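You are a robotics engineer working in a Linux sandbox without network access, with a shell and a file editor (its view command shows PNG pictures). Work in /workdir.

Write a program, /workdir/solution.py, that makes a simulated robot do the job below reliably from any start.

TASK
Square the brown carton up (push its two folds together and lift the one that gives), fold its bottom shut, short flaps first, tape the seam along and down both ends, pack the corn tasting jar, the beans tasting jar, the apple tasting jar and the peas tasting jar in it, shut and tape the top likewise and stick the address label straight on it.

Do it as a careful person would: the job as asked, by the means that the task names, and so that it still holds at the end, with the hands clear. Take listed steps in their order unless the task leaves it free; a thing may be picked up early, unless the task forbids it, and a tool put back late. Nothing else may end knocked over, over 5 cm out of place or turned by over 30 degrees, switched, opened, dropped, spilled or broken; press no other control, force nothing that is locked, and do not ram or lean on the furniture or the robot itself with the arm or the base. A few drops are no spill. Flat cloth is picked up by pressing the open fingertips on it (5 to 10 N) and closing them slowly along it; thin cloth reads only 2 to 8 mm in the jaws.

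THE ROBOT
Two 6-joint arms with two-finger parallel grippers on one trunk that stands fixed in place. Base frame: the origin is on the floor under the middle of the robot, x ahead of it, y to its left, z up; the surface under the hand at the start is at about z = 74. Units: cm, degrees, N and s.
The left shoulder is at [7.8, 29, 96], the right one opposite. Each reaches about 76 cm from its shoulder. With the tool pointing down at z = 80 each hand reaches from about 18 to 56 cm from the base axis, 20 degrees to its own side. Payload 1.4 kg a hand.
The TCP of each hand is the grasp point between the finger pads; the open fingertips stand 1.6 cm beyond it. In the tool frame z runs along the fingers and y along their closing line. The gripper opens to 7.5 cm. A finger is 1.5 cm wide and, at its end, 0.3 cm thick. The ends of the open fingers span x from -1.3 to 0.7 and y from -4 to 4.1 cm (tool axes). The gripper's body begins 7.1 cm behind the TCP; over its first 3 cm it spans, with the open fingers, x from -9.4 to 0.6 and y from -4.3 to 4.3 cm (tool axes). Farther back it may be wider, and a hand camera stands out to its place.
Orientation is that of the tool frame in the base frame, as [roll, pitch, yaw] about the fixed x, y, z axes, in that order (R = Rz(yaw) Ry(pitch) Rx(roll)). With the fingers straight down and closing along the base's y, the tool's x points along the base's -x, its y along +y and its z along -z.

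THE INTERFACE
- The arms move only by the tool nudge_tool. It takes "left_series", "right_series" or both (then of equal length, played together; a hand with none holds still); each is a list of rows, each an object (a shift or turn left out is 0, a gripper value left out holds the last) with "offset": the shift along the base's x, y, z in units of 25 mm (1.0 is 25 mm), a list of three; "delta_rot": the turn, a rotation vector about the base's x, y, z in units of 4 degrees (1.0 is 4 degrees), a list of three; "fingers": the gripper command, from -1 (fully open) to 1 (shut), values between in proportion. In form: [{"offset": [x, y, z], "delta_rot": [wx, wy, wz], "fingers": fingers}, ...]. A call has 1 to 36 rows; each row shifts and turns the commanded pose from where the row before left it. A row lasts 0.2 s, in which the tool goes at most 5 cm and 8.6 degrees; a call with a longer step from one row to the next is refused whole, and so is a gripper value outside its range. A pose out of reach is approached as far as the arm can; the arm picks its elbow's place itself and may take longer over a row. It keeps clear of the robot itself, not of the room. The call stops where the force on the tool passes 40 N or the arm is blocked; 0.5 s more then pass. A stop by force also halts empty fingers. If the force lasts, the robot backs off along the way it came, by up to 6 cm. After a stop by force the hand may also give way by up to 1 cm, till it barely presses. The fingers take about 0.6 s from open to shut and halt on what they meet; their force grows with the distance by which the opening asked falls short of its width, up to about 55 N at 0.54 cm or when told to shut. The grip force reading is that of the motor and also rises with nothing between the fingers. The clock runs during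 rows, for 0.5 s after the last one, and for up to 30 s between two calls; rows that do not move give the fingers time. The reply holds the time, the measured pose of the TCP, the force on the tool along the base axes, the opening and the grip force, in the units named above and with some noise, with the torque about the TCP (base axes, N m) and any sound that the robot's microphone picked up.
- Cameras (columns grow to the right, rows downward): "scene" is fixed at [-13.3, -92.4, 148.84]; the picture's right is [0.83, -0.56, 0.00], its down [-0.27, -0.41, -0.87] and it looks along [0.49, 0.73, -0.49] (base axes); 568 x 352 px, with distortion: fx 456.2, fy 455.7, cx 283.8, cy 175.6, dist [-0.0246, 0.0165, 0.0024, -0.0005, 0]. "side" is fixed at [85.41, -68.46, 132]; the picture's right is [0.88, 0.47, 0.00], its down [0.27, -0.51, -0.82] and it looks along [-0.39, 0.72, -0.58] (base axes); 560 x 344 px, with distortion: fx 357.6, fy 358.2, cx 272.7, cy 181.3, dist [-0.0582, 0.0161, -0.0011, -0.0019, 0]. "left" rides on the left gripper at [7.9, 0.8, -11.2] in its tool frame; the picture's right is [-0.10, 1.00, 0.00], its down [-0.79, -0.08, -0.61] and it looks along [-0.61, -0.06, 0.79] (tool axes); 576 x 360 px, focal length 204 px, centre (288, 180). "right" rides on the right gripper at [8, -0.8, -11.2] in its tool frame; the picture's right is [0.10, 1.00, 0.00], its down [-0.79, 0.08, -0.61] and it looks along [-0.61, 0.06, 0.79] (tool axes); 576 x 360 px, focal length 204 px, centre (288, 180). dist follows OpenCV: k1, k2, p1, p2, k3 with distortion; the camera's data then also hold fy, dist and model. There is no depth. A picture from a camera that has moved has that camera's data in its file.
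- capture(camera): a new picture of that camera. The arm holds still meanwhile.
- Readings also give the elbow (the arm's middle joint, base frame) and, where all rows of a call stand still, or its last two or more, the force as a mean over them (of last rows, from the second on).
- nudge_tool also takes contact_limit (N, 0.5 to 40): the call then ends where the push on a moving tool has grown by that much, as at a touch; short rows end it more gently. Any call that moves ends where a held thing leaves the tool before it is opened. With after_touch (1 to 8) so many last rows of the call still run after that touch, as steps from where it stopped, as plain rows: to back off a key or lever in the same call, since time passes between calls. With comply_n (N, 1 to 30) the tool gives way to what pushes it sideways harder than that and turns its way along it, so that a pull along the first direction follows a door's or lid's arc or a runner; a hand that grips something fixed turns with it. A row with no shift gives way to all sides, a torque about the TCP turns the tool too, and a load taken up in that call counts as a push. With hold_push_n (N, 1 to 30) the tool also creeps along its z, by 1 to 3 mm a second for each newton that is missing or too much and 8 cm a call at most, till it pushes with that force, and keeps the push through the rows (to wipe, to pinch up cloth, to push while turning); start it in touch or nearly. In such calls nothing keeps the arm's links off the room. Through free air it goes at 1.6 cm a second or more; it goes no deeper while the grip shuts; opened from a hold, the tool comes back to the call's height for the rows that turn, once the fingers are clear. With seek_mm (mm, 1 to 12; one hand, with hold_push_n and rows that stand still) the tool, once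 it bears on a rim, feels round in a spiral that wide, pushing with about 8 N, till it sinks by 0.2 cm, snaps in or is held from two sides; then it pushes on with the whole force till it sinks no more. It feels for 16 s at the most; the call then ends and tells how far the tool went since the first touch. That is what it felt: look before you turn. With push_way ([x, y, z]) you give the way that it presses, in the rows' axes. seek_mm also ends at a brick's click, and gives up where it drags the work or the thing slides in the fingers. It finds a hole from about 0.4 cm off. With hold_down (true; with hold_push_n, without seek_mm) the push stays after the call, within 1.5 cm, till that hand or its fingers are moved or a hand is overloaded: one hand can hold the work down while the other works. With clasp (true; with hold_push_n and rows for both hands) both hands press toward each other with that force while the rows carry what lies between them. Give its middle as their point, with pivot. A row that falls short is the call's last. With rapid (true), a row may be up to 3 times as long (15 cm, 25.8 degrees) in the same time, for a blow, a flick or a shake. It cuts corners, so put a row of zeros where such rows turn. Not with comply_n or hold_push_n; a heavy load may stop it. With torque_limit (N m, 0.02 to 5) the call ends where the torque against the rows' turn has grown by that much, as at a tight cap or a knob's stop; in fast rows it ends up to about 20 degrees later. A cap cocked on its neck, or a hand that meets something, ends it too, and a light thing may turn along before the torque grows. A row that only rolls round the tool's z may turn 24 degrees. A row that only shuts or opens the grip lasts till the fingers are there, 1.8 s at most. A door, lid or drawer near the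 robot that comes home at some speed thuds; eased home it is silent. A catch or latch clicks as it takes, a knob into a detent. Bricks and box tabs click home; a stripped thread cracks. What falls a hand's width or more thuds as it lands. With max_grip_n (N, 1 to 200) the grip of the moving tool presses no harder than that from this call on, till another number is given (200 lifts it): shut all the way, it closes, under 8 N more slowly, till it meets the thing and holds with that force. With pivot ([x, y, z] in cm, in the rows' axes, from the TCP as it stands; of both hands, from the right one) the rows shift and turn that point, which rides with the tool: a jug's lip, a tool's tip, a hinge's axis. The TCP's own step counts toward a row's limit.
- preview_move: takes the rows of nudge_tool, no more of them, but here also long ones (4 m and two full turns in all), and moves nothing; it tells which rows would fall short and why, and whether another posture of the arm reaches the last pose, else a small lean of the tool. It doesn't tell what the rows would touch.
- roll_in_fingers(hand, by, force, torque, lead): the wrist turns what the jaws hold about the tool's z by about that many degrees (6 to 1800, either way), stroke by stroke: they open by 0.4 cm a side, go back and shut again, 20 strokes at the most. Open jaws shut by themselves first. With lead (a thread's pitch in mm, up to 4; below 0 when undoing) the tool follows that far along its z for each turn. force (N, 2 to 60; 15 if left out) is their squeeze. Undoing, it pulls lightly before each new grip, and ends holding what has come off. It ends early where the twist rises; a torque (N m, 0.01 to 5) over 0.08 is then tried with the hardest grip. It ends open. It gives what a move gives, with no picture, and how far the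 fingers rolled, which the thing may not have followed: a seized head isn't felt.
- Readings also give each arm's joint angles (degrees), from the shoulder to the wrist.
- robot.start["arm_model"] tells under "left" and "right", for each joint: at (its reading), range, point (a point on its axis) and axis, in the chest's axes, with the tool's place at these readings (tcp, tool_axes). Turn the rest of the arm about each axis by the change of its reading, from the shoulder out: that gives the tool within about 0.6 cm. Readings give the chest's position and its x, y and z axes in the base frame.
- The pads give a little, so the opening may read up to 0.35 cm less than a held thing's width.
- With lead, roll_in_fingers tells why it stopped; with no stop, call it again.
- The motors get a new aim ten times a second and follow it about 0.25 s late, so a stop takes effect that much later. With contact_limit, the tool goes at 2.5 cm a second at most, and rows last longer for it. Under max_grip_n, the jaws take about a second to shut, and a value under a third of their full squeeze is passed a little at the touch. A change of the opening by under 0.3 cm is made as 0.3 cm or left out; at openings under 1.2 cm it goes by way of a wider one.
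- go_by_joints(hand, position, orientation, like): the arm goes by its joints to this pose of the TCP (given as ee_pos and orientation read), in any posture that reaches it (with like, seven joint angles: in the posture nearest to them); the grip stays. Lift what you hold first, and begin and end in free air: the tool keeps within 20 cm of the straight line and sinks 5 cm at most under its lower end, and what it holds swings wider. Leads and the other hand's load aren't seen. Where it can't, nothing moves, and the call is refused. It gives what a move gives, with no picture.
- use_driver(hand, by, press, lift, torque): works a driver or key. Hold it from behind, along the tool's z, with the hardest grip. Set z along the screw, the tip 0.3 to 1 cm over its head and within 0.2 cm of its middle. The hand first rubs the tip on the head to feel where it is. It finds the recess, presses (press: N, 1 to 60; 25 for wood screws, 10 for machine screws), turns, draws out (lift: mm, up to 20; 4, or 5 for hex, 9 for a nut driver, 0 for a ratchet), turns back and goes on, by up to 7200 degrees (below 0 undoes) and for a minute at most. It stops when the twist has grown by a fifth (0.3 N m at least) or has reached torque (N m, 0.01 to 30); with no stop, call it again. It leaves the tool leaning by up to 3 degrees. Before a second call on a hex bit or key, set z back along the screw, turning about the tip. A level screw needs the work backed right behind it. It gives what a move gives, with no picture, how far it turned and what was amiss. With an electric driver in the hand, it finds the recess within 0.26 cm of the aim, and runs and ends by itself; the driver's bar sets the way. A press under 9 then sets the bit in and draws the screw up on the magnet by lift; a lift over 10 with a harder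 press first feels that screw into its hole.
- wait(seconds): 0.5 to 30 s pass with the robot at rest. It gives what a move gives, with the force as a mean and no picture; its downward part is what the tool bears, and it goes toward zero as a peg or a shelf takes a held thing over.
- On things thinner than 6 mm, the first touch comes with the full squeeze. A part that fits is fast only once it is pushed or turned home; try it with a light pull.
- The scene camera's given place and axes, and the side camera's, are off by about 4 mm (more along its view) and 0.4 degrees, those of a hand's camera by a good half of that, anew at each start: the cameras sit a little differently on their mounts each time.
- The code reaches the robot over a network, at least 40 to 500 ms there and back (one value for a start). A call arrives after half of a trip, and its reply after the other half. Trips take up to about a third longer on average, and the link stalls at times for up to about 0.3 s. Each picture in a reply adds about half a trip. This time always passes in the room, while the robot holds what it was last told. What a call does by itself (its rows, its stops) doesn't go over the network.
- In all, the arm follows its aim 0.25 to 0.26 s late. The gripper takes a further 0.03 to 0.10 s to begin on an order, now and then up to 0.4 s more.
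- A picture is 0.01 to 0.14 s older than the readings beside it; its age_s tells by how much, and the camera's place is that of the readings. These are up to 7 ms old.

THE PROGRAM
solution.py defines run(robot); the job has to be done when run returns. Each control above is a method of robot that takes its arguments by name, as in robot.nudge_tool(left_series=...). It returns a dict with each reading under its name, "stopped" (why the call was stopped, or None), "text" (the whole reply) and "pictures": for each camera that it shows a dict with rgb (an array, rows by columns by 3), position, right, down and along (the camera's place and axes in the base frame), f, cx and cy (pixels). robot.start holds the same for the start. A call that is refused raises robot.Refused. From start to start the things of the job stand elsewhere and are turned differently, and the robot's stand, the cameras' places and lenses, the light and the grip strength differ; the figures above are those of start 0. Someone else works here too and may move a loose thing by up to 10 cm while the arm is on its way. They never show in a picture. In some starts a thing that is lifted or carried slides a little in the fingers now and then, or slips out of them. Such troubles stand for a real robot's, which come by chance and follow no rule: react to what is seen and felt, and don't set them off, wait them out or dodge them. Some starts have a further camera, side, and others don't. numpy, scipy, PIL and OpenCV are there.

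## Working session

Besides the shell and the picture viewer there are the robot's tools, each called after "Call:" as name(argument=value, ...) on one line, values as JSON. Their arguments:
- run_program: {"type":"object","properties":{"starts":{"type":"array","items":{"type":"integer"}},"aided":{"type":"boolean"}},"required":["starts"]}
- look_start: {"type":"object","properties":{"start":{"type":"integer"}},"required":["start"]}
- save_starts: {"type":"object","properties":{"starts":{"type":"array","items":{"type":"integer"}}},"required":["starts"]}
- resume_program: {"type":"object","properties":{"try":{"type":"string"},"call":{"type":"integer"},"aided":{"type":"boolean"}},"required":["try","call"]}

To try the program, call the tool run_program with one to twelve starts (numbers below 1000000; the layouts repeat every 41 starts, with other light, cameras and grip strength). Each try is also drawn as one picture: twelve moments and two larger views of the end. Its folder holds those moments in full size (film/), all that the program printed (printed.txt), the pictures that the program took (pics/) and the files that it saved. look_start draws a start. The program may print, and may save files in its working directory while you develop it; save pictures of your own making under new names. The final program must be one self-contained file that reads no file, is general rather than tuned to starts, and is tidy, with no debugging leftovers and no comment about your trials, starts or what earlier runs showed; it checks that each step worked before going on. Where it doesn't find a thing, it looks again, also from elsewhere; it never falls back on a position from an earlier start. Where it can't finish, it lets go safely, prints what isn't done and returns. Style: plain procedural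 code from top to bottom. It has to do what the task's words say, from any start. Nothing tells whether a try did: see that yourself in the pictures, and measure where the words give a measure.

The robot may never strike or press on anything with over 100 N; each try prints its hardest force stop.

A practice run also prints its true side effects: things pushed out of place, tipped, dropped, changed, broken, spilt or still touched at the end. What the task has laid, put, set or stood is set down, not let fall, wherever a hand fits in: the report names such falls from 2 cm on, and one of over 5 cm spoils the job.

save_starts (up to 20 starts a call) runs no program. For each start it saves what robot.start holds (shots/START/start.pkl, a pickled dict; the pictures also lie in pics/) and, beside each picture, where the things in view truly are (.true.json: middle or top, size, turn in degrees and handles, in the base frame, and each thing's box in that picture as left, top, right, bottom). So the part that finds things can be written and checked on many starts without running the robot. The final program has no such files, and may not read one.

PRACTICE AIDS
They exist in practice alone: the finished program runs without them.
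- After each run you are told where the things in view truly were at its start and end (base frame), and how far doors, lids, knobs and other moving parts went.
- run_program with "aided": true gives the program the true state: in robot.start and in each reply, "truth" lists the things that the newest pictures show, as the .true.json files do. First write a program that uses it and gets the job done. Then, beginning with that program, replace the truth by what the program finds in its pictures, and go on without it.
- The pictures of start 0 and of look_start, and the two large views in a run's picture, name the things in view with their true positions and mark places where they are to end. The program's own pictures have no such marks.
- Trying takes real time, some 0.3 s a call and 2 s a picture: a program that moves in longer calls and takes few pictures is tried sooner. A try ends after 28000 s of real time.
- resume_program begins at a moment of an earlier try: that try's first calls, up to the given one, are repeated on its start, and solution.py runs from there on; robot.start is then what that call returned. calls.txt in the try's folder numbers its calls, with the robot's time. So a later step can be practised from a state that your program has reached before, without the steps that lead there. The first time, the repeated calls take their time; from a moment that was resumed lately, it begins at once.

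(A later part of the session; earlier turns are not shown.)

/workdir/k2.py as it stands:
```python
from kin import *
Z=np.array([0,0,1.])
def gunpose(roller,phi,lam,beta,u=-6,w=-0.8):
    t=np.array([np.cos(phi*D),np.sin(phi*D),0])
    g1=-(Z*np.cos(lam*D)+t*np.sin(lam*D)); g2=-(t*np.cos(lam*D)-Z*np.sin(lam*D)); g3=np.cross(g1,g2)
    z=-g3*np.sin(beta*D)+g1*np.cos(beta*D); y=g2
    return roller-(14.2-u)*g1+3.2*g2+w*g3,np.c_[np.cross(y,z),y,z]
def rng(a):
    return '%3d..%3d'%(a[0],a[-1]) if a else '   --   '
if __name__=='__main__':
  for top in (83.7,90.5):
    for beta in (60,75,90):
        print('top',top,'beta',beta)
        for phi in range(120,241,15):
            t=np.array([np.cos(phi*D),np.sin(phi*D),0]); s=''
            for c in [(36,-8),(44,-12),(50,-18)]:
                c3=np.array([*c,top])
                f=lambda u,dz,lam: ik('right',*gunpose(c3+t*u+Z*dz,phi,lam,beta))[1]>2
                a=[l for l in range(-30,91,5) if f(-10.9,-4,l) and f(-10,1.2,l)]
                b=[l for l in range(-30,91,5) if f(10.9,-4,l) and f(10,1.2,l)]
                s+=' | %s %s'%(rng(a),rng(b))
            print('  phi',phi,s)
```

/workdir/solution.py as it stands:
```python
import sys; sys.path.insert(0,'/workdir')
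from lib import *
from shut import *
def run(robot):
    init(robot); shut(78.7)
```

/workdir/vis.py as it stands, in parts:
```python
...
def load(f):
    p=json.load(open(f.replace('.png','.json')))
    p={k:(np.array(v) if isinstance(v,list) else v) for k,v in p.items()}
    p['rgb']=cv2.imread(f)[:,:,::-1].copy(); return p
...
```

```bash
cd /workdir; cat tape.py flip.py pack.py; for r in 015 025 028 030 032 034 037 038 039; do echo "#### $r"; cat runs/${r}_start13/solution.py; done
```

```text
from lib import *
from k2 import gunpose
def tape(O,yaw,top,leave,hold,dy=0.0,depth=3.6,lam0=19):
    "O middle, yaw: azimuth of the far end"
    f=dirn(yaw); side=np.cross(Z,f); phi=yaw+180; C=np.array([O[0],O[1],top])+dy*side
    p0,R0=gunpose(np.zeros(3),phi,0,60); arm=R0.T@(-p0); mass=R0.T@(Z*10+f*5-p0)
    def roller():
        p,R=pose('right'); d=p+R@arm-C; return np.array([d@f,d@side,d[2]])
    off=np.zeros(3)
    def G(s,z,lam,H=0,V=0):
        r=C+(s+off[0])*f+off[1]*side+(z+off[2])*Z; p,R=gunpose(r,phi,lam,60)
        return pressing('right',*pressing('right',p,R,4.3*Z,at=p+R@mass),H*f+V*Z,at=r)
    tq=lambda: np.array(S['r']['right_wrist_torque'])@side
    def log(t): print(t,roller().round(1),'tq %.2f'%tq(),'Fz %d'%force('right')[2],'L %d'%force('left')[2],'rip'*heard('rip'),'snap'*heard('snap'))
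    go('right',G(14,-depth,lam0),step=1,turn=3); go('right',G(13,-depth,lam0),step=0.3)
    off+=np.array([13,0,-depth])-roller(); print('off',off)
    go('right',G(13,-depth,lam0),step=0.3); t0=tq(); log('free')
    H=0
    go('right',G(11.1,-depth,lam0),step=0.3); log('at')
    for k in range(8):
        got=(t0-tq())/0.205
        if got>4.5 or H<-8: break
        H-=np.clip(5.2-got,1,2.5); go('right',G(11.1,-depth,lam0,H),step=0.3,turn=1); log('H%.1f'%H)
    go('right',G(11.1,-1,lam0,H,1.5),step=0.3); log('up'); wall=roller()[0]; z=-1
    for k in range(10):
        z+=0.4; go('right',G(11.1,z,lam0,H,1.5),step=0.4)
        if wall-roller()[0]>0.3: break
    log('z%.1f'%z); r=roller(); d=np.clip(wall-r[0],0,1.2); level=r[2]-np.sqrt(1.44-(1.2-d)**2); print('level',level,'wall',wall)
    off[2]+=level+0.35
    for k in range(3):
        go('right',G(wall-1,1.4,lam0,-3,-1),G(wall-2.2,1.3,lam0+1,-2,-5),G(wall-3.5,1.2,lam0+3,-1.5,-8),step=0.3,turn=1.5); log('over')
        if roller()[0]<wall-2: break
        off[2]+=0.35
    else: raise RuntimeError('not over')
    leave(); s=wall-15.5
    go('right',G(s,1.2,47,-1.5,-8),step=0.4,turn=2); log('top')
    hold(); s-=1.5
    go('right',G(s,1.2,48,-1.5,-7),step=0.4,turn=2); log('top'); z0=roller()[2]
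    for k in range(12):
        s-=0.5; go('right',G(s,1.2,48,-1.5,-7),step=0.5)
        if z0-roller()[2]>0.4: break
    log('s%.1f'%s); e=wall-22.2
    for k in range(3):
        r=roller(); off[0]+=0.7*(e-1.0-r[0]) if k else 0; off[2]+=0.7*(-2.4-r[2]) if k else 0
        go('right',G(e-1.0,-2.4,48),step=0.4,turn=1.5); log('low')
        if abs(roller()[2]+2.4)<0.4: break
    t0=tq(); H=0
    go('right',G(e,-2.4,48),step=0.3); log('at')
    for k in range(8):
        got=(tq()-t0)/0.16
        if got>4.5 or H>8: break
        H+=np.clip(5.2-got,1,2.5); go('right',G(e,-2.4,48,H,-1),step=0.3,turn=1); log('H%.1f'%H)
    go('right',G(e,-3.6,48,H,-1.5),step=0.3,turn=1.5); log('down')
    go('right',G(e,-5.0,48,H,-1.5),step=0.3,turn=1.5); log('down')
    for lam in range(45,26,-3):
        go('right',G(e,-5.0,lam,H-1,-1.5),step=0.4,turn=1.5); log('lam%d'%lam)
        if heard('snap'): break
    go('right',G(e,-5.0,lam),G(e-2.5,-5,lam),G(e-2.5,4,lam),step=0.8,turn=2); log('off')
from lib import *
def paddle(h,O,yaw,th,gap=0,toe=11,ahead=2.5):
    f=dirn(yaw); s=np.cross(Z,f)*(1 if h=='left' else -1)
    d=f*np.sin(th*D)-Z*np.cos(th*D); z=d*np.cos(toe*D)-s*np.sin(toe*D); out=s*np.cos(toe*D)+d*np.sin(toe*D); y=out*(1 if h=='left' else -1)
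    return O+s*(7.1+gap)+ahead*d-1.6*z+4.1*out,np.c_[np.cross(y,z),y,z],s
def quarter(O,yaw,O1,yaw1,F=8,th=80):
    def P(h,O,yaw,th,gap=0,F=0):
        p,R,s=paddle(h,O,yaw,th,gap); return pressing(h,p,R,-F*s,at=O+7.1*s)
    def mv(*ways,**kw): both([P('left',*w) for w in ways],[P('right',*w) for w in ways],**kw)
    jgo(left=[P('left',O+Z*6,yaw,th-15,4)],right=[P('right',O+Z*6,yaw,th-15,4)],f={'left':-1,'right':-1})
    mv((O,yaw,th,2),(O,yaw,th,0),step=1); print(brief('left'),brief('right'))
    mv((O,yaw,th,0,F),step=0.3,turn=1); print(brief('left'),brief('right'))
    hi=np.array([*O[:2],90.5]); h1=np.array([*O1[:2],88])
    mv((hi,yaw,th,0,F),step=1.2); carton('up')
    for a in range(0,90,30):
        mv(*[(hi+(h1-hi)*((a+t)/90)**2,yaw+(yaw1-yaw)*(a+t)/90,th-a-t,0,F) for t in range(5,31,5)],step=3,turn=7); print(brief('left'),brief('right')); O2=carton('t%d'%a)[0]
        if O2[2]<80: raise RuntimeError('lost')
    mv((O1+Z*3,yaw1,th-90,0,F),(O1,yaw1,th-90,0,F),step=1); carton('down'); print(brief('left'),brief('right'))
    mv((O1,yaw1,th-90,0,0),step=0.4,turn=1.5); mv((O1,yaw1,th-90,3),(O1+Z*5,yaw1,th-65,4),step=1.5)
def carry(O,yaw,O1,yaw1,F=8,th=25):
    def P(h,O,yaw,gap=0,F=0):
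        p,R,s=paddle(h,O,yaw,th,gap,ahead=1.5); return pressing(h,p,R,-F*s,at=O+7.1*s)
    def mv(*ways,**kw): both([P('left',*w) for w in ways],[P('right',*w) for w in ways],**kw)
    jgo(left=[P('left',O+Z*9,yaw,4)],right=[P('right',O+Z*9,yaw,4)],f={'left':-1,'right':-1})
    mv((O,yaw,2),(O,yaw,0),step=1.5); mv((O,yaw,0,F),step=0.4,turn=1.5)
    mv((O+Z*1.5,yaw,0,F),(O1+Z*1.5,yaw1,0,F),(O1,yaw1,0,F),step=1,turn=4)
    mv((O1,yaw1,0,0),step=0.4,turn=1.5); mv((O1,yaw1,3),(O1+Z*9,yaw1,4),step=1.5)
from lib import *
def jar(n,cam='scene'):
    cap(cam); t=S['truth'].get(n) or SEEN[n]; return np.array(t['centre']),t['tilt']
def relay(n,spot):
    c,_=jar(n); p=np.array([c[0],c[1],79.6]); a=az(p-[6,30,0]); R=tool(a,0,pick('left',lambda r:[(p,tool(a,0,r)),(p+Z*8.5,tool(a,0,r))],[(r,) for r in range(-90,91,15)],w=7.5)[0])
    q=np.array([*spot,78.8]); R2=tool(az(q-[6,30,0]),0)
    jgo(left=[(p+Z*8,R)],f={'left':-1}); go('left',(p,R),step=1.5); grip('left',1,5); print('L grip',S['r']['left_grip_width'],end=' ')
    go('left',(p+Z*8.5,R),step=2); print(force('left'),end=' '); jgo(left=[(q+Z*9,R2)]); go('left',(q+Z*2,R2),step=2); go('left',(q,R2),step=0.5); print(brief('left'))
    grip('left',-1,4); go('left',(q+Z*9,R2),step=2.5); jgo(left=[([29,43,96],tool(30,15))])
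def place(n,O,yaw,sx,sy):
    c,_=jar(n); c=c if c[1]<20 else np.array([31,9,77.1]); p=np.array([c[0],c[1],c[2]+2.1]); R=tool(az(p-[6,-30,0]),0)
    jgo(right=[([30,-5,97],tool(45,10)),(p+Z*7,R@ry(0))],f={'right':-1}); go('right',(p,R),step=1.5); grip('right',1,5); print('R grip',S['r']['right_grip_width'],jar(n),end=' ')
    A=rz(yaw); roll=yaw+(90 if sy<0 else -80); Rs=tool(0,0,roll)
    mid=np.array([O[0],O[1],96.3])+A@[-3,sy*0.8,0]; slot=np.array([O[0],O[1],80.0])+A@[sx,sy,0]
    go('right',(p+Z*7,R),step=2); jgo(right=[([28,-2,96.5],tool(50,5)),(mid,tool(30,4,roll-30))])
    go('right',(mid-Z*7,Rs),(slot+Z*8,Rs),step=1.5); print(jar(n)); go('right',(slot+Z*2,Rs),step=1.2); go('right',(slot,Rs),step=0.5); print(brief('right'),end=' ')
    grip('right',-0.65,4); go('right',(slot+Z*8,Rs),(mid-Z*7,Rs),(mid-Z*3,Rs),step=2)
    c,t=jar(n); O2=carton('')[0]; print(n[:4],A.T@(c-O2),t)
    jgo(right=[([30,-20,97],tool(25,12))])
    return O2
#### 015
import sys; sys.path.insert(0,'/workdir')
from lib import *
def run(robot):
    init(robot)
    z={}
    cap('scene'); T=S['truth']
    i=T['inside']; a=i['yaw']*D; yaw=i['yaw']
    ex=np.array([np.cos(a),np.sin(a),0]); ey=np.array([-ex[1],ex[0],0])
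    C=np.array([*i['top'][:2],74])+4*ey
    P={'left':C-9.5*ex,'right':C+23*ex}; sg={'left':1,'right':-1}
    R={'left':tool(yaw,25,90),'right':tool(yaw+180,25,-90)}
    tip={h:1.6*R[h][:,2] for h in R}
    both(*[[(P[h]-sg[h]*2*ex+6*Z-tip[h],R[h]),(P[h]-sg[h]*2*ex+1.2*Z-tip[h],R[h])] for h in P],f={'left':1,'right':1})
    for h in P:
        touch(h,[0,0,-3],4); z[h]=pose(h)[0][2]
    base={h:np.array([*(P[h]-sg[h]*0.35*ex-tip[h])[:2],z[h]+dz]) for h,dz in (('left',0.1),('right',0.7))}
    both(*[[(base[h]-sg[h]*ex,R[h]),(base[h],R[h])] for h in P],step=0.5)
    def at(t):
        F=np.interp(t,[2,10,30,60],[22,20,10,6])
        d=(19+13.5*np.cos(t*D))*ex+13.5*np.sin(t*D)*Z; d/=np.linalg.norm(d)
        RL=tool(yaw,np.interp(t,[60,130],[25,55]),90)
        pl=base['left']+tip['left']-1.6*RL[:,2]
        pr=base['right']+13.5*((np.cos(t*D)-1)*ex+(np.sin(t*D)-np.sin(2*D))*Z)
        return pressing('left',pl+ex*0.036*F,RL,(d@ex)*ex*F),pressing('right',pr-d*0.036*F,R['right'],-d*F)
    def arc(ts):
        W=[at(t) for t in ts]
        return both([w[0] for w in W],[w[1] for w in W],step=0.8,turn=2)
    arc([2])
    for a0,a1 in [(2,10),(10,30),(30,60),(60,90),(90,110),(110,130)]:
        r=arc(np.arange(a0+2,a1+1,2.)); print(brief('left'),brief('right'),end=' '); cstate('a%d'%a1,'scene')
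    rel('right',ex*6+Z*5,step=1); rel('right',ex*14+2*Z,step=1); cstate('released','scene')
    S['r']=robot.wait(seconds=10); cstate('later','scene')
    S['r']=robot.wait(seconds=30); cstate('later','scene')
#### 025
import sys; sys.path.insert(0,'/workdir')
from lib import *
def run(robot):
    init(robot)
    go('left',(pose('left')[0]+np.array([-3,1,1]),None),(pose('left')[0]+np.array([-3,3,16]),None))
    jgo(left=[([30,24,97],tool())],f={'left':-1})
    O,a,b,c=carton('start'); yaw=az(c)
    piv=O+6.8*b-4.55*c+a*1.2; out=-c
    R=tool(yaw,55,90)
    g=piv+out*2.5+1.2*Z
    jgo(right=[([26,-20,98],tool(yaw,30,90)),(g+out*6.5+2.5*Z,R)],f={'right':-1}); go('right',(g,R),step=1.5); carton('around'); grip('right',1,6,max_grip_n=20); show('pinch','right'); carton('pinched')
    for a,dz,dx in ((40,4,2),(20,6,5),(0,8,8)):
        go('right',(g+dz*Z+c*dx,tool(yaw,a,90)),step=1,turn=4); print(brief('right'),end=''); carton('a%d'%a)
    go('right',([41,-15,96],tool(10)),step=2,turn=6); carton('yawed')
    touch('right',[0,0,-6],2.5); show('down','right'); carton('down')
#### 028
import sys; sys.path.insert(0,'/workdir')
from lib import *
import geo
def run(robot):
    init(robot)
    R=tool(0,0,90)
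    go('right',([38,-9,96],R),step=1.5); O,a,b,c=carton('moved')
    go('right',([35,-9,93.9],R),step=0.5); O,a,b,c=carton('down')
    grip('right',0.3,4); go('right',([35,-9,96.5],R),([35,-11,100],tool(0,20,90)),([35,-28,100],tool(0,20,90))); O,a,b,c=carton('free')
    yaw=az(-a); O=np.array([O[0],O[1],85.35])
    if abs(yaw-90)>30 or O[2]<84: O=np.array([42,-9,85.35]); yaw=88
    K={'left':0,'right':2}
    R={'left':tool(yaw+180,45),'right':tool(yaw,45)}
    def P(h,t,r=5.0):
        return geo.on_flap(O,yaw,K[h],t,r)-1.3*R[h][:,2],R[h]
    jgo(left=[(P('left',-25)[0]+np.array([0,6,1]),R['left'])],right=[(P('right',-25)[0]+np.array([0,-6,1]),R['right'])],f={'left':-1,'right':-1})
    both([P('left',-25)],[P('right',-25)],step=1.5); carton('at')
    def arc(t0,t1,r=5.0): both(*[[P(h,t,r) for t in np.arange(t0+5,t1+1,5.)] for h in K],step=1); print(brief('left'),brief('right'),end=' '); carton('t%d'%t1)
    for t0,t1 in ((-25,20),(20,55),(55,90)): arc(t0,t1)
    both(*[[P(h,t) for t in np.arange(85,19,-5.)] for h in K],step=1); carton('rel90')
    for t0,t1 in ((20,110),(110,125)): arc(t0,t1,4.5)
    both(*[[P(h,t,4.5) for t in np.arange(120,39,-5.)] for h in K],step=1); carton('rel')
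    S['r']=robot.wait(seconds=20); carton('later')
#### 030
import sys; sys.path.insert(0,'/workdir')
from lib import *
import geo
def run(robot):
    init(robot)
    O,a,b,c=carton('free'); dry=O[2]<84 or O[2]>86
    def frame(sg):
        O,a,b,c=carton('now'); sh=CS['shear']*D
        if dry: return np.array([40,-11-9.7*sg,89.55]),np.array([0,-sg,0.]),np.array([1.,0,0])
        u=-(np.cos(sh)*a+np.sin(sh)*b); u[2]=0; u*=np.sign(u[0])/np.linalg.norm(u)
        o=np.cross(Z,u); o*=np.sign(o@a*sg)
        return np.array([*(O+9.7*a*sg)[:2],89.55]),o,u
    def pp(H,o,u,t,psi=35,r=4.8,e=0):
        f=np.cos(t*D)*Z-np.sin(t*D)*o; z=-f*np.cos(psi*D)+u*np.sin(psi*D); y=np.cross(f,u)
        return H+e*u+r*f,np.c_[np.cross(y,z),y,z]
    for sg in (1,-1):
        H,o,u=frame(sg)
        jgo(right=[pp(H,o,u,0,40,r=9.5,e=-3)],f={'right':-1}); go('right',pp(H,o,u,0),step=1.5); grip('right',1,6,max_grip_n=20); carton('pinched')
        if sg>0:
            H=np.array([40,-21,89.55]); u=np.array([1.,0,0]); o=np.array([0,-1.,0]); go('right',pp(H,o,u,0),step=1,turn=3); carton('dragged')
        for t0,t1 in ((0,25),(25,50)):
            go('right',*[pp(H,o,u,t) for t in np.arange(t0+5,t1+1,5.)],step=1,turn=4); print(brief('right'),end=' '); carton('t%d'%t1)
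        if sg<0: S['r']=robot.wait(seconds=20)
        go('right',*[pp(H,o,u,t) for t in np.arange(45,24,-5.)],step=1,turn=4); grip('right',0.3,4); go('right',pp(H,o,u,25,40,r=10,e=-3)); carton('rel')
    S['r']=robot.wait(seconds=20); carton('later')
#### 032
import sys; sys.path.insert(0,'/workdir')
from lib import *
import geo, itertools
def run(robot):
    init(robot)
    O,a,b,c=carton('now'); yaw=az(-a); O=np.array([O[0],O[1],85.35])
    K={'left':0,'right':2}
    def P(h,t,r=5.0,R_=None):
        R_=R[h] if R_ is None else R_
        return geo.on_flap(O,yaw,K[h],t,r)-1.45*R_[:,2],R_
    R={'left':tool(-75,45,0),'right':tool(75,45,0)}
    go('right',([33,-12,101],None),([33,-25,100],None))
    jgo(left=[(P('left',-5)[0]+np.array([0,6,1]),R['left'])],right=[(P('right',-5)[0]+np.array([0,-6,1]),R['right'])],f={'left':1,'right':1})
    both([P('left',0)],[P('right',0)],step=1.5); carton('at')
    def arc(t0,t1,r=5.0):
        both(*[[P(h,t,r) for t in np.arange(t0+5,t1+1,5.)] for h in K],step=0.7); S['r']=robot.wait(seconds=0.5); print(force('left'),force('right'),end=' '); carton('t%d'%t1)
    for t0,t1 in ((0,45),(45,70),(70,95),(95,115),(115,135)): arc(t0,t1)
    both(*[[P(h,t) for t in np.arange(130,29,-5.)] for h in K],step=1); carton('rel')
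    both([(P('left',30)[0]+np.array([0,9,2]),None)],[(P('right',30)[0]+np.array([0,-9,2]),None)]); carton('away')
#### 034
import sys; sys.path.insert(0,'/workdir')
from lib import *
import geo, itertools
def over(robot):
    O,a,b,c=carton('now'); yaw=az(-a); O=np.array([O[0],O[1],85.35])
    K={'left':0,'right':2}
    def P(h,t,r=4.6):
        l=np.interp(t,[100,165],[45,12]); R=tool(-75 if h=='left' else 80,l,0)
        return geo.on_flap(O,yaw,K[h],t,r)-1.45*R[:,2],R
    both([P('left',30)],[P('right',30)],step=2)
    def arc(t0,t1,r=4.6):
        both(*[[P(h,t,r) for t in np.arange(t0+5,t1+1,5.)] for h in K],step=0.7); print(force('left'),force('right'),end=' '); carton('t%d'%t1)
    for t0,t1 in ((30,135),(135,155),(155,170),(170,180)): arc(t0,t1)
    both(*[[P(h,t) for t in np.arange(175,29,-5.)] for h in K],step=1)
    both([(P('left',30)[0]+np.array([0,9,2]),None)],[(P('right',30)[0]+np.array([0,-9,2]),None)])
def run(robot):
    init(robot); over(robot)
    O,a,b,c=carton('now'); yaw=az(-a); O=np.array([O[0],O[1],85.35]); O1=np.array([46,-11,85.35]); y1=4
    jgo(left=[([30,20,98],tool(-30,30))])
    pp=lambda O,y,t,r=4.8,e=0: geo.pinch_pose(O,y,1,t,-30,1,e,r)
    jgo(right=[([33,-28,100],tool(45,30)),pp(O,yaw,0,9.5,3)],f={'right':-0.3})
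    go('right',pp(O,yaw,0),step=1.5); grip('right',1,6,max_grip_n=20); carton('pinched')
    go('right',*[pp(O+(O1-O)*s,yaw+(y1-yaw)*s,0) for s in np.linspace(0.1,1,10)],step=1.5,turn=5); carton('turned')
    grip('right',0.3,4); go('right',pp(O1,y1,0,9.5,3)); O,a,b,c=carton('free'); O=np.array([O[0],O[1],85.35]); yaw=az(-a)
    if abs(yaw-y1)>30: O,yaw=O1,y1
    K={'left':1,'right':3}; R={'left':tool(-60,50,60),'right':tool(75,50,-60)}
    def P(h,t,r=5.0): return geo.on_flap(O,yaw,K[h],t,r)-1.45*R[h][:,2],R[h]
    go('right',([42,-28,99],None))
    jgo(left=[(P('left',-35)[0]+np.array([-1,4,2]),R['left'])],right=[(P('right',-35)[0]+np.array([0,-4,2]),R['right'])],f={'left':1,'right':1})
    both([P('left',-25)],[P('right',-25)],step=1.5); carton('at')
    def arc(t0,t1,r=5.0):
        both(*[[P(h,t,r) for t in np.arange(t0+5,t1+1,5.)] for h in K],step=0.7); S['r']=robot.wait(seconds=0.5); print(force('left'),force('right'),end=' '); carton('t%d'%t1)
    for t0,t1 in ((-25,30),(30,60),(60,90),(90,100)):
        arc(t0,t1,4.3)
        if abs(force('left')).max()>14: return
    both(*[[P(h,t,4.3) for t in np.arange(95,19,-5.)] for h in K],step=1); carton('rel')
    both([(P('left',20)[0]+np.array([-2,7,2]),None)],[(P('right',20)[0]+np.array([0,-9,2]),None)]); carton('away')
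#### 037
import sys; sys.path.insert(0,'/workdir')
from lib import *
import geo, itertools
def run(robot):
    init(robot)
    O,a,b,c=carton('held'); O=np.array([46,-11,85.35]); yaw=4
    pp=lambda t,r=4.8,e=0,k=1,psi=-30,fl=1: geo.pinch_pose(O,yaw,k,t,psi,fl,e,r)
    grip('right',1,3,max_grip_n=40)
    for t0,t1 in ((0,5),(5,10),(10,15),(15,20),(20,30),(30,45),(45,60)):
        go('right',*[pp(t) for t in np.arange(t0+5,t1+1,5.)],step=1,turn=3); S['r']=robot.wait(seconds=0.5); print(force('right'),S['r']['right_wrist_torque'],S['r']['right_grip_width'],end=" "); carton("t%d"%t1)
        if S["r"]["right_grip_width"]>1: break
    go('right',*[pp(t) for t in np.arange(55,29,-5.)],step=1,turn=4); grip('right',0.3,4); go('right',pp(30,9.5,3)); carton('rel')
#### 038
import sys; sys.path.insert(0,'/workdir')
from lib import *
import geo, itertools
def run(robot):
    init(robot)
    def now(tag):
        O,a,b,c=carton(tag); return np.array([O[0],O[1],85.35]),az(-a)
    O,yaw=now('free')
    pp=lambda t,r=4.8,e=0: geo.pinch_pose(O,yaw,3,t,35,-1,e,r)
    go('right',pp(-5,10,-4),f=-0.5); go('right',pp(-12),step=1.5); grip('right',1,6,max_grip_n=30); now('pinched')
    go('right',*[pp(t) for t in np.arange(-10,46,5.)],step=1,turn=4); now('F')
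    go('right',*[pp(t) for t in np.arange(40,19,-5.)],step=1,turn=4); grip('right',0.3,4); go('right',pp(20,10,-4),pp(-10,10,-4),([42,-28,99],None)); O,yaw=now('rel')
    K={'left':1,'right':3}; R={'left':tool(-60,50,60),'right':tool(75,50,-60)}
    def P(h,t,r=5.4,F=0):
        o=geo.flap_frame(O,yaw,K[h])[1]
        return pressing(h,geo.on_flap(O,yaw,K[h],t,r)-1.45*R[h][:,2],R[h],-F*np.cos(t*D)*o)
    jgo(left=[(P('left',-5)[0]+np.array([-1,4,2]),R['left'])],right=[(P('right',-5)[0]+np.array([0,-4,2]),R['right'])],f={'left':1,'right':1})
    both([P('left',5)],[P('right',5)],step=1.5)
    for t0,t1 in ((5,35),(35,60),(60,90)):
        both(*[[P(h,t,F=4.5*min(1,t/35)) for t in np.arange(t0+5,t1+1,5.)] for h in K],step=0.7); print(force('left'),force('right'),end=' '); now('t%d'%t1)
    go('left',*[P('left',t) for t in np.arange(85,19,-5.)],step=1.5); O,yaw=now('left up')
    ax=dirn(yaw); Rh=tool(-35,45); C=O-6.8*ax+4.55*Z; u=Rh[:,1]*np.sign(Rh[1,1]); lat=np.cross(Z,ax)
    def Q(t): return C+6.9*lat+5.3*(np.cos(t*D)*Z-np.sin(t*D)*lat)+0.45*(np.cos(t*D)*lat+np.sin(t*D)*Z)-2.1*u-1.45*Rh[:,2],Rh
    go('left',(Q(25)[0]+2*Z,Rh),f=0)
    for t0,t1 in ((25,60),(60,90),(90,95)):
        go('left',*[Q(t) for t in np.arange(t0+5,t1+1,5.)],step=0.5); print(force('left'),force('right'),end=' '); now('h%d'%t1)
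    go('right',(P('right',90)[0]+np.array([0,-2,4]),None),([42,-28,99],None)); print(force('left')); now('held'); cap('left')
#### 039
import sys; sys.path.insert(0,'/workdir')
from lib import *
from k2 import gunpose
def run(robot):
    init(robot)
    rel('left',[0,0,-0.6]); O,a,b,c=carton('held'); print(force('left'))
    c=np.array([40.4,-43.9,76.9]); A=rz(-4)
    h=c+A@[-6,-1.85,-0.8]; R=tool(-4,30)
    jgo(right=[([32,-36,92],R),(h-R[:,2]*10,R)],f={'right':-0.3})
    go('right',(h,None),step=1.5); grip('right',1,6,max_grip_n=200); rel('right',Z*18,step=2)
    top=90.1; phi=180; t=dirn(phi); C=np.array([O[0],O[1],top])
    def G(s,dz,lam): return gunpose(C+t*s+Z*(dz+0.0),phi,lam,60)
    jgo(right=[([30,-36,104],None),G(-13,7,35)],turn=6); go('right',G(-13,-3,25),step=1)
    def look(tag,cams=('side','scene')):
        for c in cams: cap(c); g=S['truth'].get('red tape gun'); g and print(' gun',c,g['centre'],g['yaw'],g['tilt'],end='')
        print(); print(tag,brief('right'),S['r']['right_wrist_torque'],brief('left'),[n for n in S['truth'] if 'tape' in n or 'seam' in n])
    look('before',('side','scene','right','left'))
    carton('before')
```

View /workdir/start0/pics/000_scene.png

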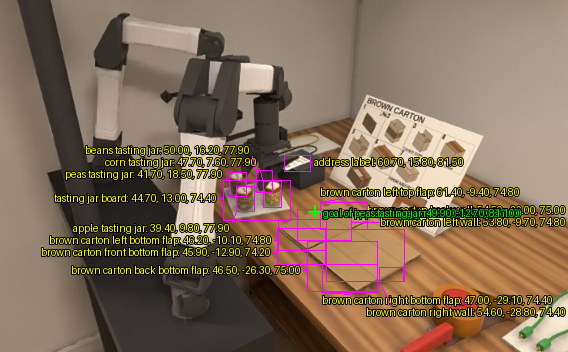

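```bash
cd /workdir; cat runs/065_start13/printed.txt | head -20; cat lg.py dry.py tmp/tp.py k2.py; python lg.py 065 0 8
```

```text
free [ 0. -1.  1.] [0. 0. 1.] O [ 42.3 -11.5  78.7] a [ 0.97  0.23 -0.  ] c [0. 0. 1.] sh 87 B: l90 b90 T: l-2 r-2 f1 b-7
  NOTE 671.5 ['left: row 21 (row 21: the arm would meet the other arm; short by 0.4 cm and 1.0 degrees)']
at [-1. -2. -0.] [-0. -0.  0.] O [ 42.3 -11.5  78.7] a [0.97 0.23 0.  ] c [-0.  0.  1.] sh 87 B: l90 r90 b90 T: l-2 r-2 f1 b-7
t55 [-9. -1.  3.] [ 5. -0.  4.] O [43.7 -9.8 78.7] a [ 1.  0. -0.] c [0. 0. 1.] sh 87 B: l90 b90 T: l9 r33 f1 b-7
n100 [-12.   1.  11.] [ 7. -0.  2.] O [43.9 -9.6 78.7] a [ 1.   -0.02 -0.  ] c [0. 0. 1.] sh 87 B: l90 b90 T: l1 r37 f1 b-7
hold [-10.   1.  10.] [0. 1. 5.] O [44.  -9.6 78.7] a [ 1.   -0.03 -0.  ] c [0. 0. 1.] sh 87 B: l90 r90 b90 T: l1 r84 f1 b-7
away [ 0. -1. -0.] [2. 0. 4.] O [44.4 -9.8 78.7] a [ 1.   -0.05 -0.  ] c [ 0. -0.  1.] sh 87 B: f90 b90 T: l1 r87 f1 b-7
l55 [-3.  7.  1.] [-0. -3.  3.] O [ 42.6 -13.6  78.7] a [0.96 0.28 0.  ] c [-0.  0.  1.] sh 87 B: f90 b90 T: l1 r91 f-2 b-7
out [-1.  4.  0.] [1. 1. 0.] O [ 42.4 -14.1  78.7] a [ 0.94  0.33 -0.  ] c [ 0. -0.  1.] sh 87 B: l90 f90 T: l1 r53 f0 b-7
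set [-0.  2. -0.] [ 3. -4.  0.] O [ 42.3 -14.2  78.7] a [ 0.92  0.38 -0.  ] c [0. 0. 1.] sh 87 B: l90 f90 T: l1 r53 f2 b1
r55 [-5.  7.  2.] [  7. -11.   5.] O [ 42.5 -11.8  78.7] a [0.83 0.56 0.  ] c [-0.  0.  1.] sh 87 B: f90 b90 T: l1 r53 f6 b1
  NOTE 708.9 ['stops so far: 1, the hardest at 43 N']
STOP 708.9 stopped in row 8 (left hand): the force on the tool passed its limit at 43 N (the readings are from after the 
90 [-1.  2.  3.] [-3. -2. -0.] O [ 42.6 -11.8  78.7] a [0.8  0.59 0.  ] c [-0. -0.  1.] sh 87 B: r90 f90 b90 T: l1 r53 f7 b-4
  NOTE 712.4 ['stops so far: 1, the hardest at 43 N']
open [-9.  8.  1.] [ 7. -3.  4.] O [ 43.1 -14.4  78.7] a [ 0.57  0.82 -0.  ] c [0. 0. 1.] sh 87 B: l90 f90 b90 T: l1 r53 f3 b1
  NOTE 714.7 ['stops so far: 1, the hardest at 43 N']
level [-17.  10.   6.] [ 9. -7.  5.] O [ 43.5 -15.   78.7] a [ 0.5   0.86 -0.  ] c [0. 0. 1.] sh 87 B: l90 f90 b90 T: r53 f8 b1
  NOTE 717.8 ['stops so far: 1, the hardest at 43 N']
held [-11.  14.   7.] [ 10. -15.   0.] O [ 43.6 -21.   78.7] a [0.89 0.45 0.  ] c [-0. -0.  1.] sh 87 B: l90 r90 f90 b90 T: l1 r53 f8 b1
import sys,pickle,numpy as np
np.set_printoptions(precision=2,suppress=True,linewidth=200)
import glob
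d=glob.glob('/workdir/runs/%03d_*'%int(sys.argv[1]))[0]
L=pickle.load(open(d+'/log.pkl','rb'))
a,b=int(sys.argv[2]),int(sys.argv[3])
for k,e in list(enumerate(L))[a:b]:
    r=e['r']; print(k,r['clock'],*['%s %s F%s cz%.2f'%(h[0],np.array(r[h+'_ee_pos']),np.round(r[h+'_force']),e['cmd'][h][0][2]) for h in ('left','right')])
# dry.py RUN CALL : run solution.py on a kinematic mock from that moment
import sys,os,glob,pickle,runpy,numpy as np
from scipy.spatial.transform import Rotation as Rot
run=glob.glob('/workdir/runs/%s_*'%sys.argv[1])[0]; call=int(sys.argv[2])
t=0 if call==0 else float([l.split()[1] for l in open(run+'/calls.txt') if l.split()[0]==str(call)][0])
st=pickle.load(open('/workdir/shots/%d/start.pkl'%(int(run.split('start')[1])%41),'rb'))
r={k:v for k,v in st.items() if k!='pictures'}
if os.path.exists(run+'/log.pkl'):
    for e in pickle.load(open(run+'/log.pkl','rb')):
        if e['r']['clock']<=t+0.06: r=e['r']
T=pickle.load(open(run+'/truth.pkl','rb')) if os.path.exists(run+'/truth.pkl') else {}
if os.path.exists(run+'/truthlog.pkl'):
    for tt,TT in pickle.load(open(run+'/truthlog.pkl','rb')):
        if tt<=t+0.06: T=TT
if len(sys.argv)>4: T=pickle.load(open(glob.glob('/workdir/runs/%s_*'%sys.argv[4])[0]+'/truth.pkl','rb'))
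if not T:
    sys.path.insert(0,'/workdir'); from tr import truth; os.chdir('/workdir'); T=truth(int(run.split('start')[1])%41)
class M:
    class Refused(Exception): pass
    def __init__(s): s.r=dict(r,text='',stopped=None,truth=list(T.values())); s.start=dict(s.r); s.n=0
    def nudge_tool(s,**k):
        for h in('left','right'):
            for row in k.get(h+'_series',[]):
                o=np.array(row['offset'])*2.5; w=np.array(row['delta_rot'])*4
                assert np.linalg.norm(o)<5.01 and np.linalg.norm(w)<8.61,(o,w)
                s.r[h+'_ee_pos']=np.array(s.r[h+'_ee_pos'])+o
                s.r[h+'_orientation']=(Rot.from_rotvec(w,degrees=True)*Rot.from_euler('xyz',s.r[h+'_orientation'],degrees=True)).as_euler('xyz',degrees=True)
        return dict(s.r)
    def wait(s,**k): return dict(s.r)
    def capture(s,camera): return {'pictures':{camera:st['pictures'].get(camera)},'truth':list(T.values())}
os.chdir('/workdir/tmp')
import io,contextlib
with contextlib.redirect_stdout(io.StringIO()) if len(sys.argv)<4 else contextlib.nullcontext():
    try: runpy.run_path('/workdir/solution.py')['run'](M()); err=None
    except Exception as e:
        import traceback; err=[f for f in traceback.extract_tb(e.__traceback__) if 'solution' in f.filename][-1].lineno,repr(e)
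print('dry:',err or 'ok')
import sys; sys.path.insert(0,'/workdir')
from geo import *
for A,zO in ((30,78.7),(15,78.7),(30,85.35),(15,85.35)):
    O=np.array([6,-30,zO])+41*dirn(A); yaw=A-26; f=dirn(yaw); s=dirn(yaw+90)
    def holder(t,r,lean):
        R=tool(yaw,lean,90); tip=on_flap(O,yaw,0,t,r,-4)
        u=R[:,1]*np.sign(R[:,1]@f); return tip-3.9*u-1.3*R[:,2],R
    for lean0,lean1 in ((0,0),(15,0),(25,0),(25,5)):
        W=[holder(0,4,lean0),holder(55,4,(lean0+lean1)/2),holder(90,5.8,lean1)]; W=[(W[0][0]+Z*4,W[0][1])]+W+[(W[2][0]+Z*7,W[2][1])]
        print(A,zO,lean0,lean1,posture('right',np.array([w[0] for w in W]),np.array([w[1] for w in W]))[1].round())
    Ch,rh,_,_=balls('right',*holder(90,5.8,0),7.5)
    for name,tips,scenes in (('near',[on_flap(O,yaw,2,t,r,-3) for t,r in ((0,3.5),(50,3.2),(95,2.7))],[carton_boxes(O,yaw,[t,0,t,0]) for t in (0,50,95)]),
                             ('left',[on_flap(O,yaw,1,t,5,3) for t in (0,30,55)],[carton_boxes(O,yaw,[90,t,90,0]) for t in (0,30,55)])):
        Rs,K=attitudes([yaw+a for a in range(-100,31,10)],range(30,81,10),range(-120,121,30))
        sc,C,r=rate('left',tips,[x+TABLE for x in scenes],Rs)
        d=(np.linalg.norm(C[:,-1,:,None]-Ch,axis=-1)-r[:,None]-rh).min((1,2))
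        tot=np.minimum(sc,d/1.5)
        print('  ',name,[(K[i][0]-yaw,K[i][1],K[i][2],round(sc[i],1),round(d[i],1)) for i in np.argsort(-tot)[:5]])
from kin import *
Z=np.array([0,0,1.])
def gunpose(roller,phi,lam,beta,u=-6,w=-0.8):
    t=np.array([np.cos(phi*D),np.sin(phi*D),0])
    g1=-(Z*np.cos(lam*D)+t*np.sin(lam*D)); g2=-(t*np.cos(lam*D)-Z*np.sin(lam*D)); g3=np.cross(g1,g2)
    z=-g3*np.sin(beta*D)+g1*np.cos(beta*D); y=g2
    return roller-(14.2-u)*g1+3.2*g2+w*g3,np.c_[np.cross(y,z),y,z]
def rng(a):
    return '%3d..%3d'%(a[0],a[-1]) if a else '   --   '
if __name__=='__main__':
  for top in (83.7,90.5):
    for beta in (60,75,90):
        print('top',top,'beta',beta)
        for phi in range(120,241,15):
            t=np.array([np.cos(phi*D),np.sin(phi*D),0]); s=''
            for c in [(36,-8),(44,-12),(50,-18)]:
                c3=np.array([*c,top])
                f=lambda u,dz,lam: ik('right',*gunpose(c3+t*u+Z*dz,phi,lam,beta))[1]>2
                a=[l for l in range(-30,91,5) if f(-10.9,-4,l) and f(-10,1.2,l)]
                b=[l for l in range(-30,91,5) if f(10.9,-4,l) and f(10,1.2,l)]
                s+=' | %s %s'%(rng(a),rng(b))
            print('  phi',phi,s)
0 671.5 l [ 27.88 -11.22  89.26] F[ 0.  3. -1.] cz89.24 r [ 50.65 -13.61  92.14] F[ 0.  0. -0.] cz92.15
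1 673.1 l [ 29.82 -10.73  87.47] F[-1. -2. -0.] cz87.24 r [ 50.67 -13.76  87.32] F[-0. -0.  0.] cz87.15
2 677.8 l [32.93 -9.6  85.51] F[-9. -1.  3.] cz85.67 r [ 47.6  -14.45  87.03] F[ 5. -0.  4.] cz86.07
3 680.5 l [32.94 -9.33 83.67] F[-12.   1.  11.] cz82.70 r [ 47.57 -14.48  86.95] F[ 7. -0.  2.] cz86.07
4 683.8 l [32.98 -9.34 83.67] F[-10.   1.  10.] cz82.70 r [ 45.54 -14.58  84.69] F[0. 1. 5.] cz84.03
5 686.5 l [ 28.1  -11.04  86.46] F[ 0. -1. -0.] cz86.34 r [ 45.41 -14.49  84.58] F[2. 0. 4.] cz84.03
6 689.9 l [36.58 -0.42 88.77] F[-1.  0.  1.] cz88.69 r [ 45.34 -14.52  84.53] F[2. 2. 2.] cz84.03
7 693.7 l [37.52 -6.22 84.64] F[-3.  7.  1.] cz86.00 r [ 43.73 -15.77  84.57] F[-0. -3.  3.] cz84.03
```

```bash
cd /workdir; cat vis.py mont.py tr.py; ls shots/3 shots/3/pics; python mont.py tmp/m.png 5 0.62 $(for i in $(seq 0 19); do ls shots/$i/pics/*right.png; done); python -c "
import json;d=json.load(open([f for f in __import__('glob').glob('shots/3/pics/*right.true.json')][0]));print(str(d)[:900])"
```

```text
import numpy as np,cv2,json,pickle
def load(f):
    p=json.load(open(f.replace('.png','.json')))
    p={k:(np.array(v) if isinstance(v,list) else v) for k,v in p.items()}
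    p['rgb']=cv2.imread(f)[:,:,::-1].copy(); return p
def project(p,X):
    X=np.asarray(X,float)-p['position']
    z=X@p['along']; x=X@p['right']/z; y=X@p['down']/z
    if 'dist' in p:
        k1,k2,p1,p2,k3=p['dist']; r2=np.minimum(x*x+y*y,1.5); s=1+r2*(k1+r2*(k2+r2*k3))
        x,y=x*s+2*p1*x*y+p2*(r2+2*x*x),y*s+p1*(r2+2*y*y)+2*p2*x*y
    u=np.stack([p['cx']+p['f']*x,p['cy']+p.get('fy',p['f'])*y],-1)
    u[z<=0.5]=-1e4
    return u
def ray(p,u):
    u=np.asarray(u,float)
    K=np.array([[p['f'],0,p['cx']],[0,p.get('fy',p['f']),p['cy']],[0,0,1]])
    n=cv2.undistortPoints(u.reshape(-1,1,2),K,np.array(p.get('dist',np.zeros(5)),float)).reshape(u.shape)
    return n[...,:1]*p['right']+n[...,1:]*p['down']+p['along']
def onplane(p,u,z):
    d=ray(p,u); return p['position']+d*((z-p['position'][2])/d[...,2:])
def ortho(p,z,x0=10,x1=90,y0=-75,y1=50,s=4):
    xs=x1-(np.arange(int((x1-x0)*s))+.5)/s; ys=y1-(np.arange(int((y1-y0)*s))+.5)/s
    X=np.stack(np.broadcast_arrays(xs[:,None],ys[None,:],z),-1)
    u=project(p,X).astype(np.float32)
    return cv2.remap(p['rgb'],u[...,0],u[...,1],cv2.INTER_LINEAR)
import sys,cv2,numpy as np,os
# mont.py out cols scale files...
out=sys.argv[1]; cols=int(sys.argv[2]); s=float(sys.argv[3])
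ims=[]
for f in sys.argv[4:]:
    im=cv2.imread(f)
    if im is None: continue
    im=cv2.resize(im,None,fx=s,fy=s,interpolation=cv2.INTER_AREA if s<1 else cv2.INTER_CUBIC)
    cv2.putText(im,'/'.join(f.split('/')[-3:])[-34:],(3,12),cv2.FONT_HERSHEY_SIMPLEX,0.42,(0,255,0),1)
    ims.append(im)
H=max(i.shape[0] for i in ims); W=max(i.shape[1] for i in ims)
rows=(len(ims)+cols-1)//cols
M=np.zeros((rows*H,cols*W,3),np.uint8)
for k,i in enumerate(ims):
    M[(k//cols)*H:(k//cols)*H+i.shape[0],(k%cols)*W:(k%cols)*W+i.shape[1]]=i
cv2.imwrite(out,M)
import json,glob,pickle,numpy as np
def truth(i):
    T={}
    for f in glob.glob(f'shots/{i}/pics/*.true.json'):
        for t in json.load(open(f))['things']: T[t['name']]=t
    return T
if __name__=='__main__':
    names=set()
    for i in range(40):
        T=truth(i); names|=set(T)
        d=pickle.load(open(f'shots/{i}/start.pkl','rb'))
        g=lambda n:(T[n].get('centre'),T[n].get('yaw')) if n in T else None
        lw=T.get('brown carton left wall'); bw=T.get('brown carton back wall')
        print(i,'in',T['brown carton inside']['top'],T['brown carton inside']['yaw'],T['brown carton inside']['size'],'lab',g('address label'),'board',g('tasting jar board'),[g(n) for n in T if 'tape' in n], d['left_ee_pos'],d['right_ee_pos'],d['chest position'][2],list(d['pictures'])[3:])
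    print(names)
shots/3:
pics
start.pkl

shots/3/pics:
000_left.json
000_left.png
000_left.true.json
000_right.json
000_right.png
000_right.true.json
000_scene.json
000_scene.png
000_scene.true.json
000_side.json
000_side.png
000_side.true.json
{'time_s': 0.0, 'things': [{'name': 'brown carton', 'centre': [34.7, -16.3, 74.2], 'size': [19.0, 9.1, 0.4], 'yaw': -67.0, 'tilt': 0, 'foot_top_z': [74.0, 74.3], 'box': [193, 85, 288, 136]}, {'name': 'corn tasting jar', 'centre': [38.3, 6.5, 77.9], 'size': [5.2, 5.2, 6.2], 'yaw': 91.0, 'tilt': 0, 'foot_top_z': [74.8, 81.0], 'box': [335, 145, 370, 181]}, {'name': 'brown carton inside', 'top': [31.0, -17.9, 81.1], 'size': [17.8, 12.3], 'yaw': -67.0}, {'name': 'beans tasting jar', 'centre': [38.1, 15.5, 77.9], 'size': [5.2, 5.2, 6.2], 'yaw': 91.0, 'tilt': 0, 'foot_top_z': [74.8, 81.0], 'box': [378, 147, 419, 187]}, {'name': 'apple tasting jar', 'centre': [29.7, 6.4, 77.9], 'size': [5.2, 5.2, 6.2], 'yaw': 91.0, 'tilt': 0, 'foot_top_z': [74.8, 81.0], 'box': [346, 98, 390, 143]}, {'name': 'peas tasting jar', 'centre': [29.5, 15.4, 77.9], 'size': [5.2, 5.2, 6.2], 'yaw': 91.0, 'tilt': 0, 'foot_t
```

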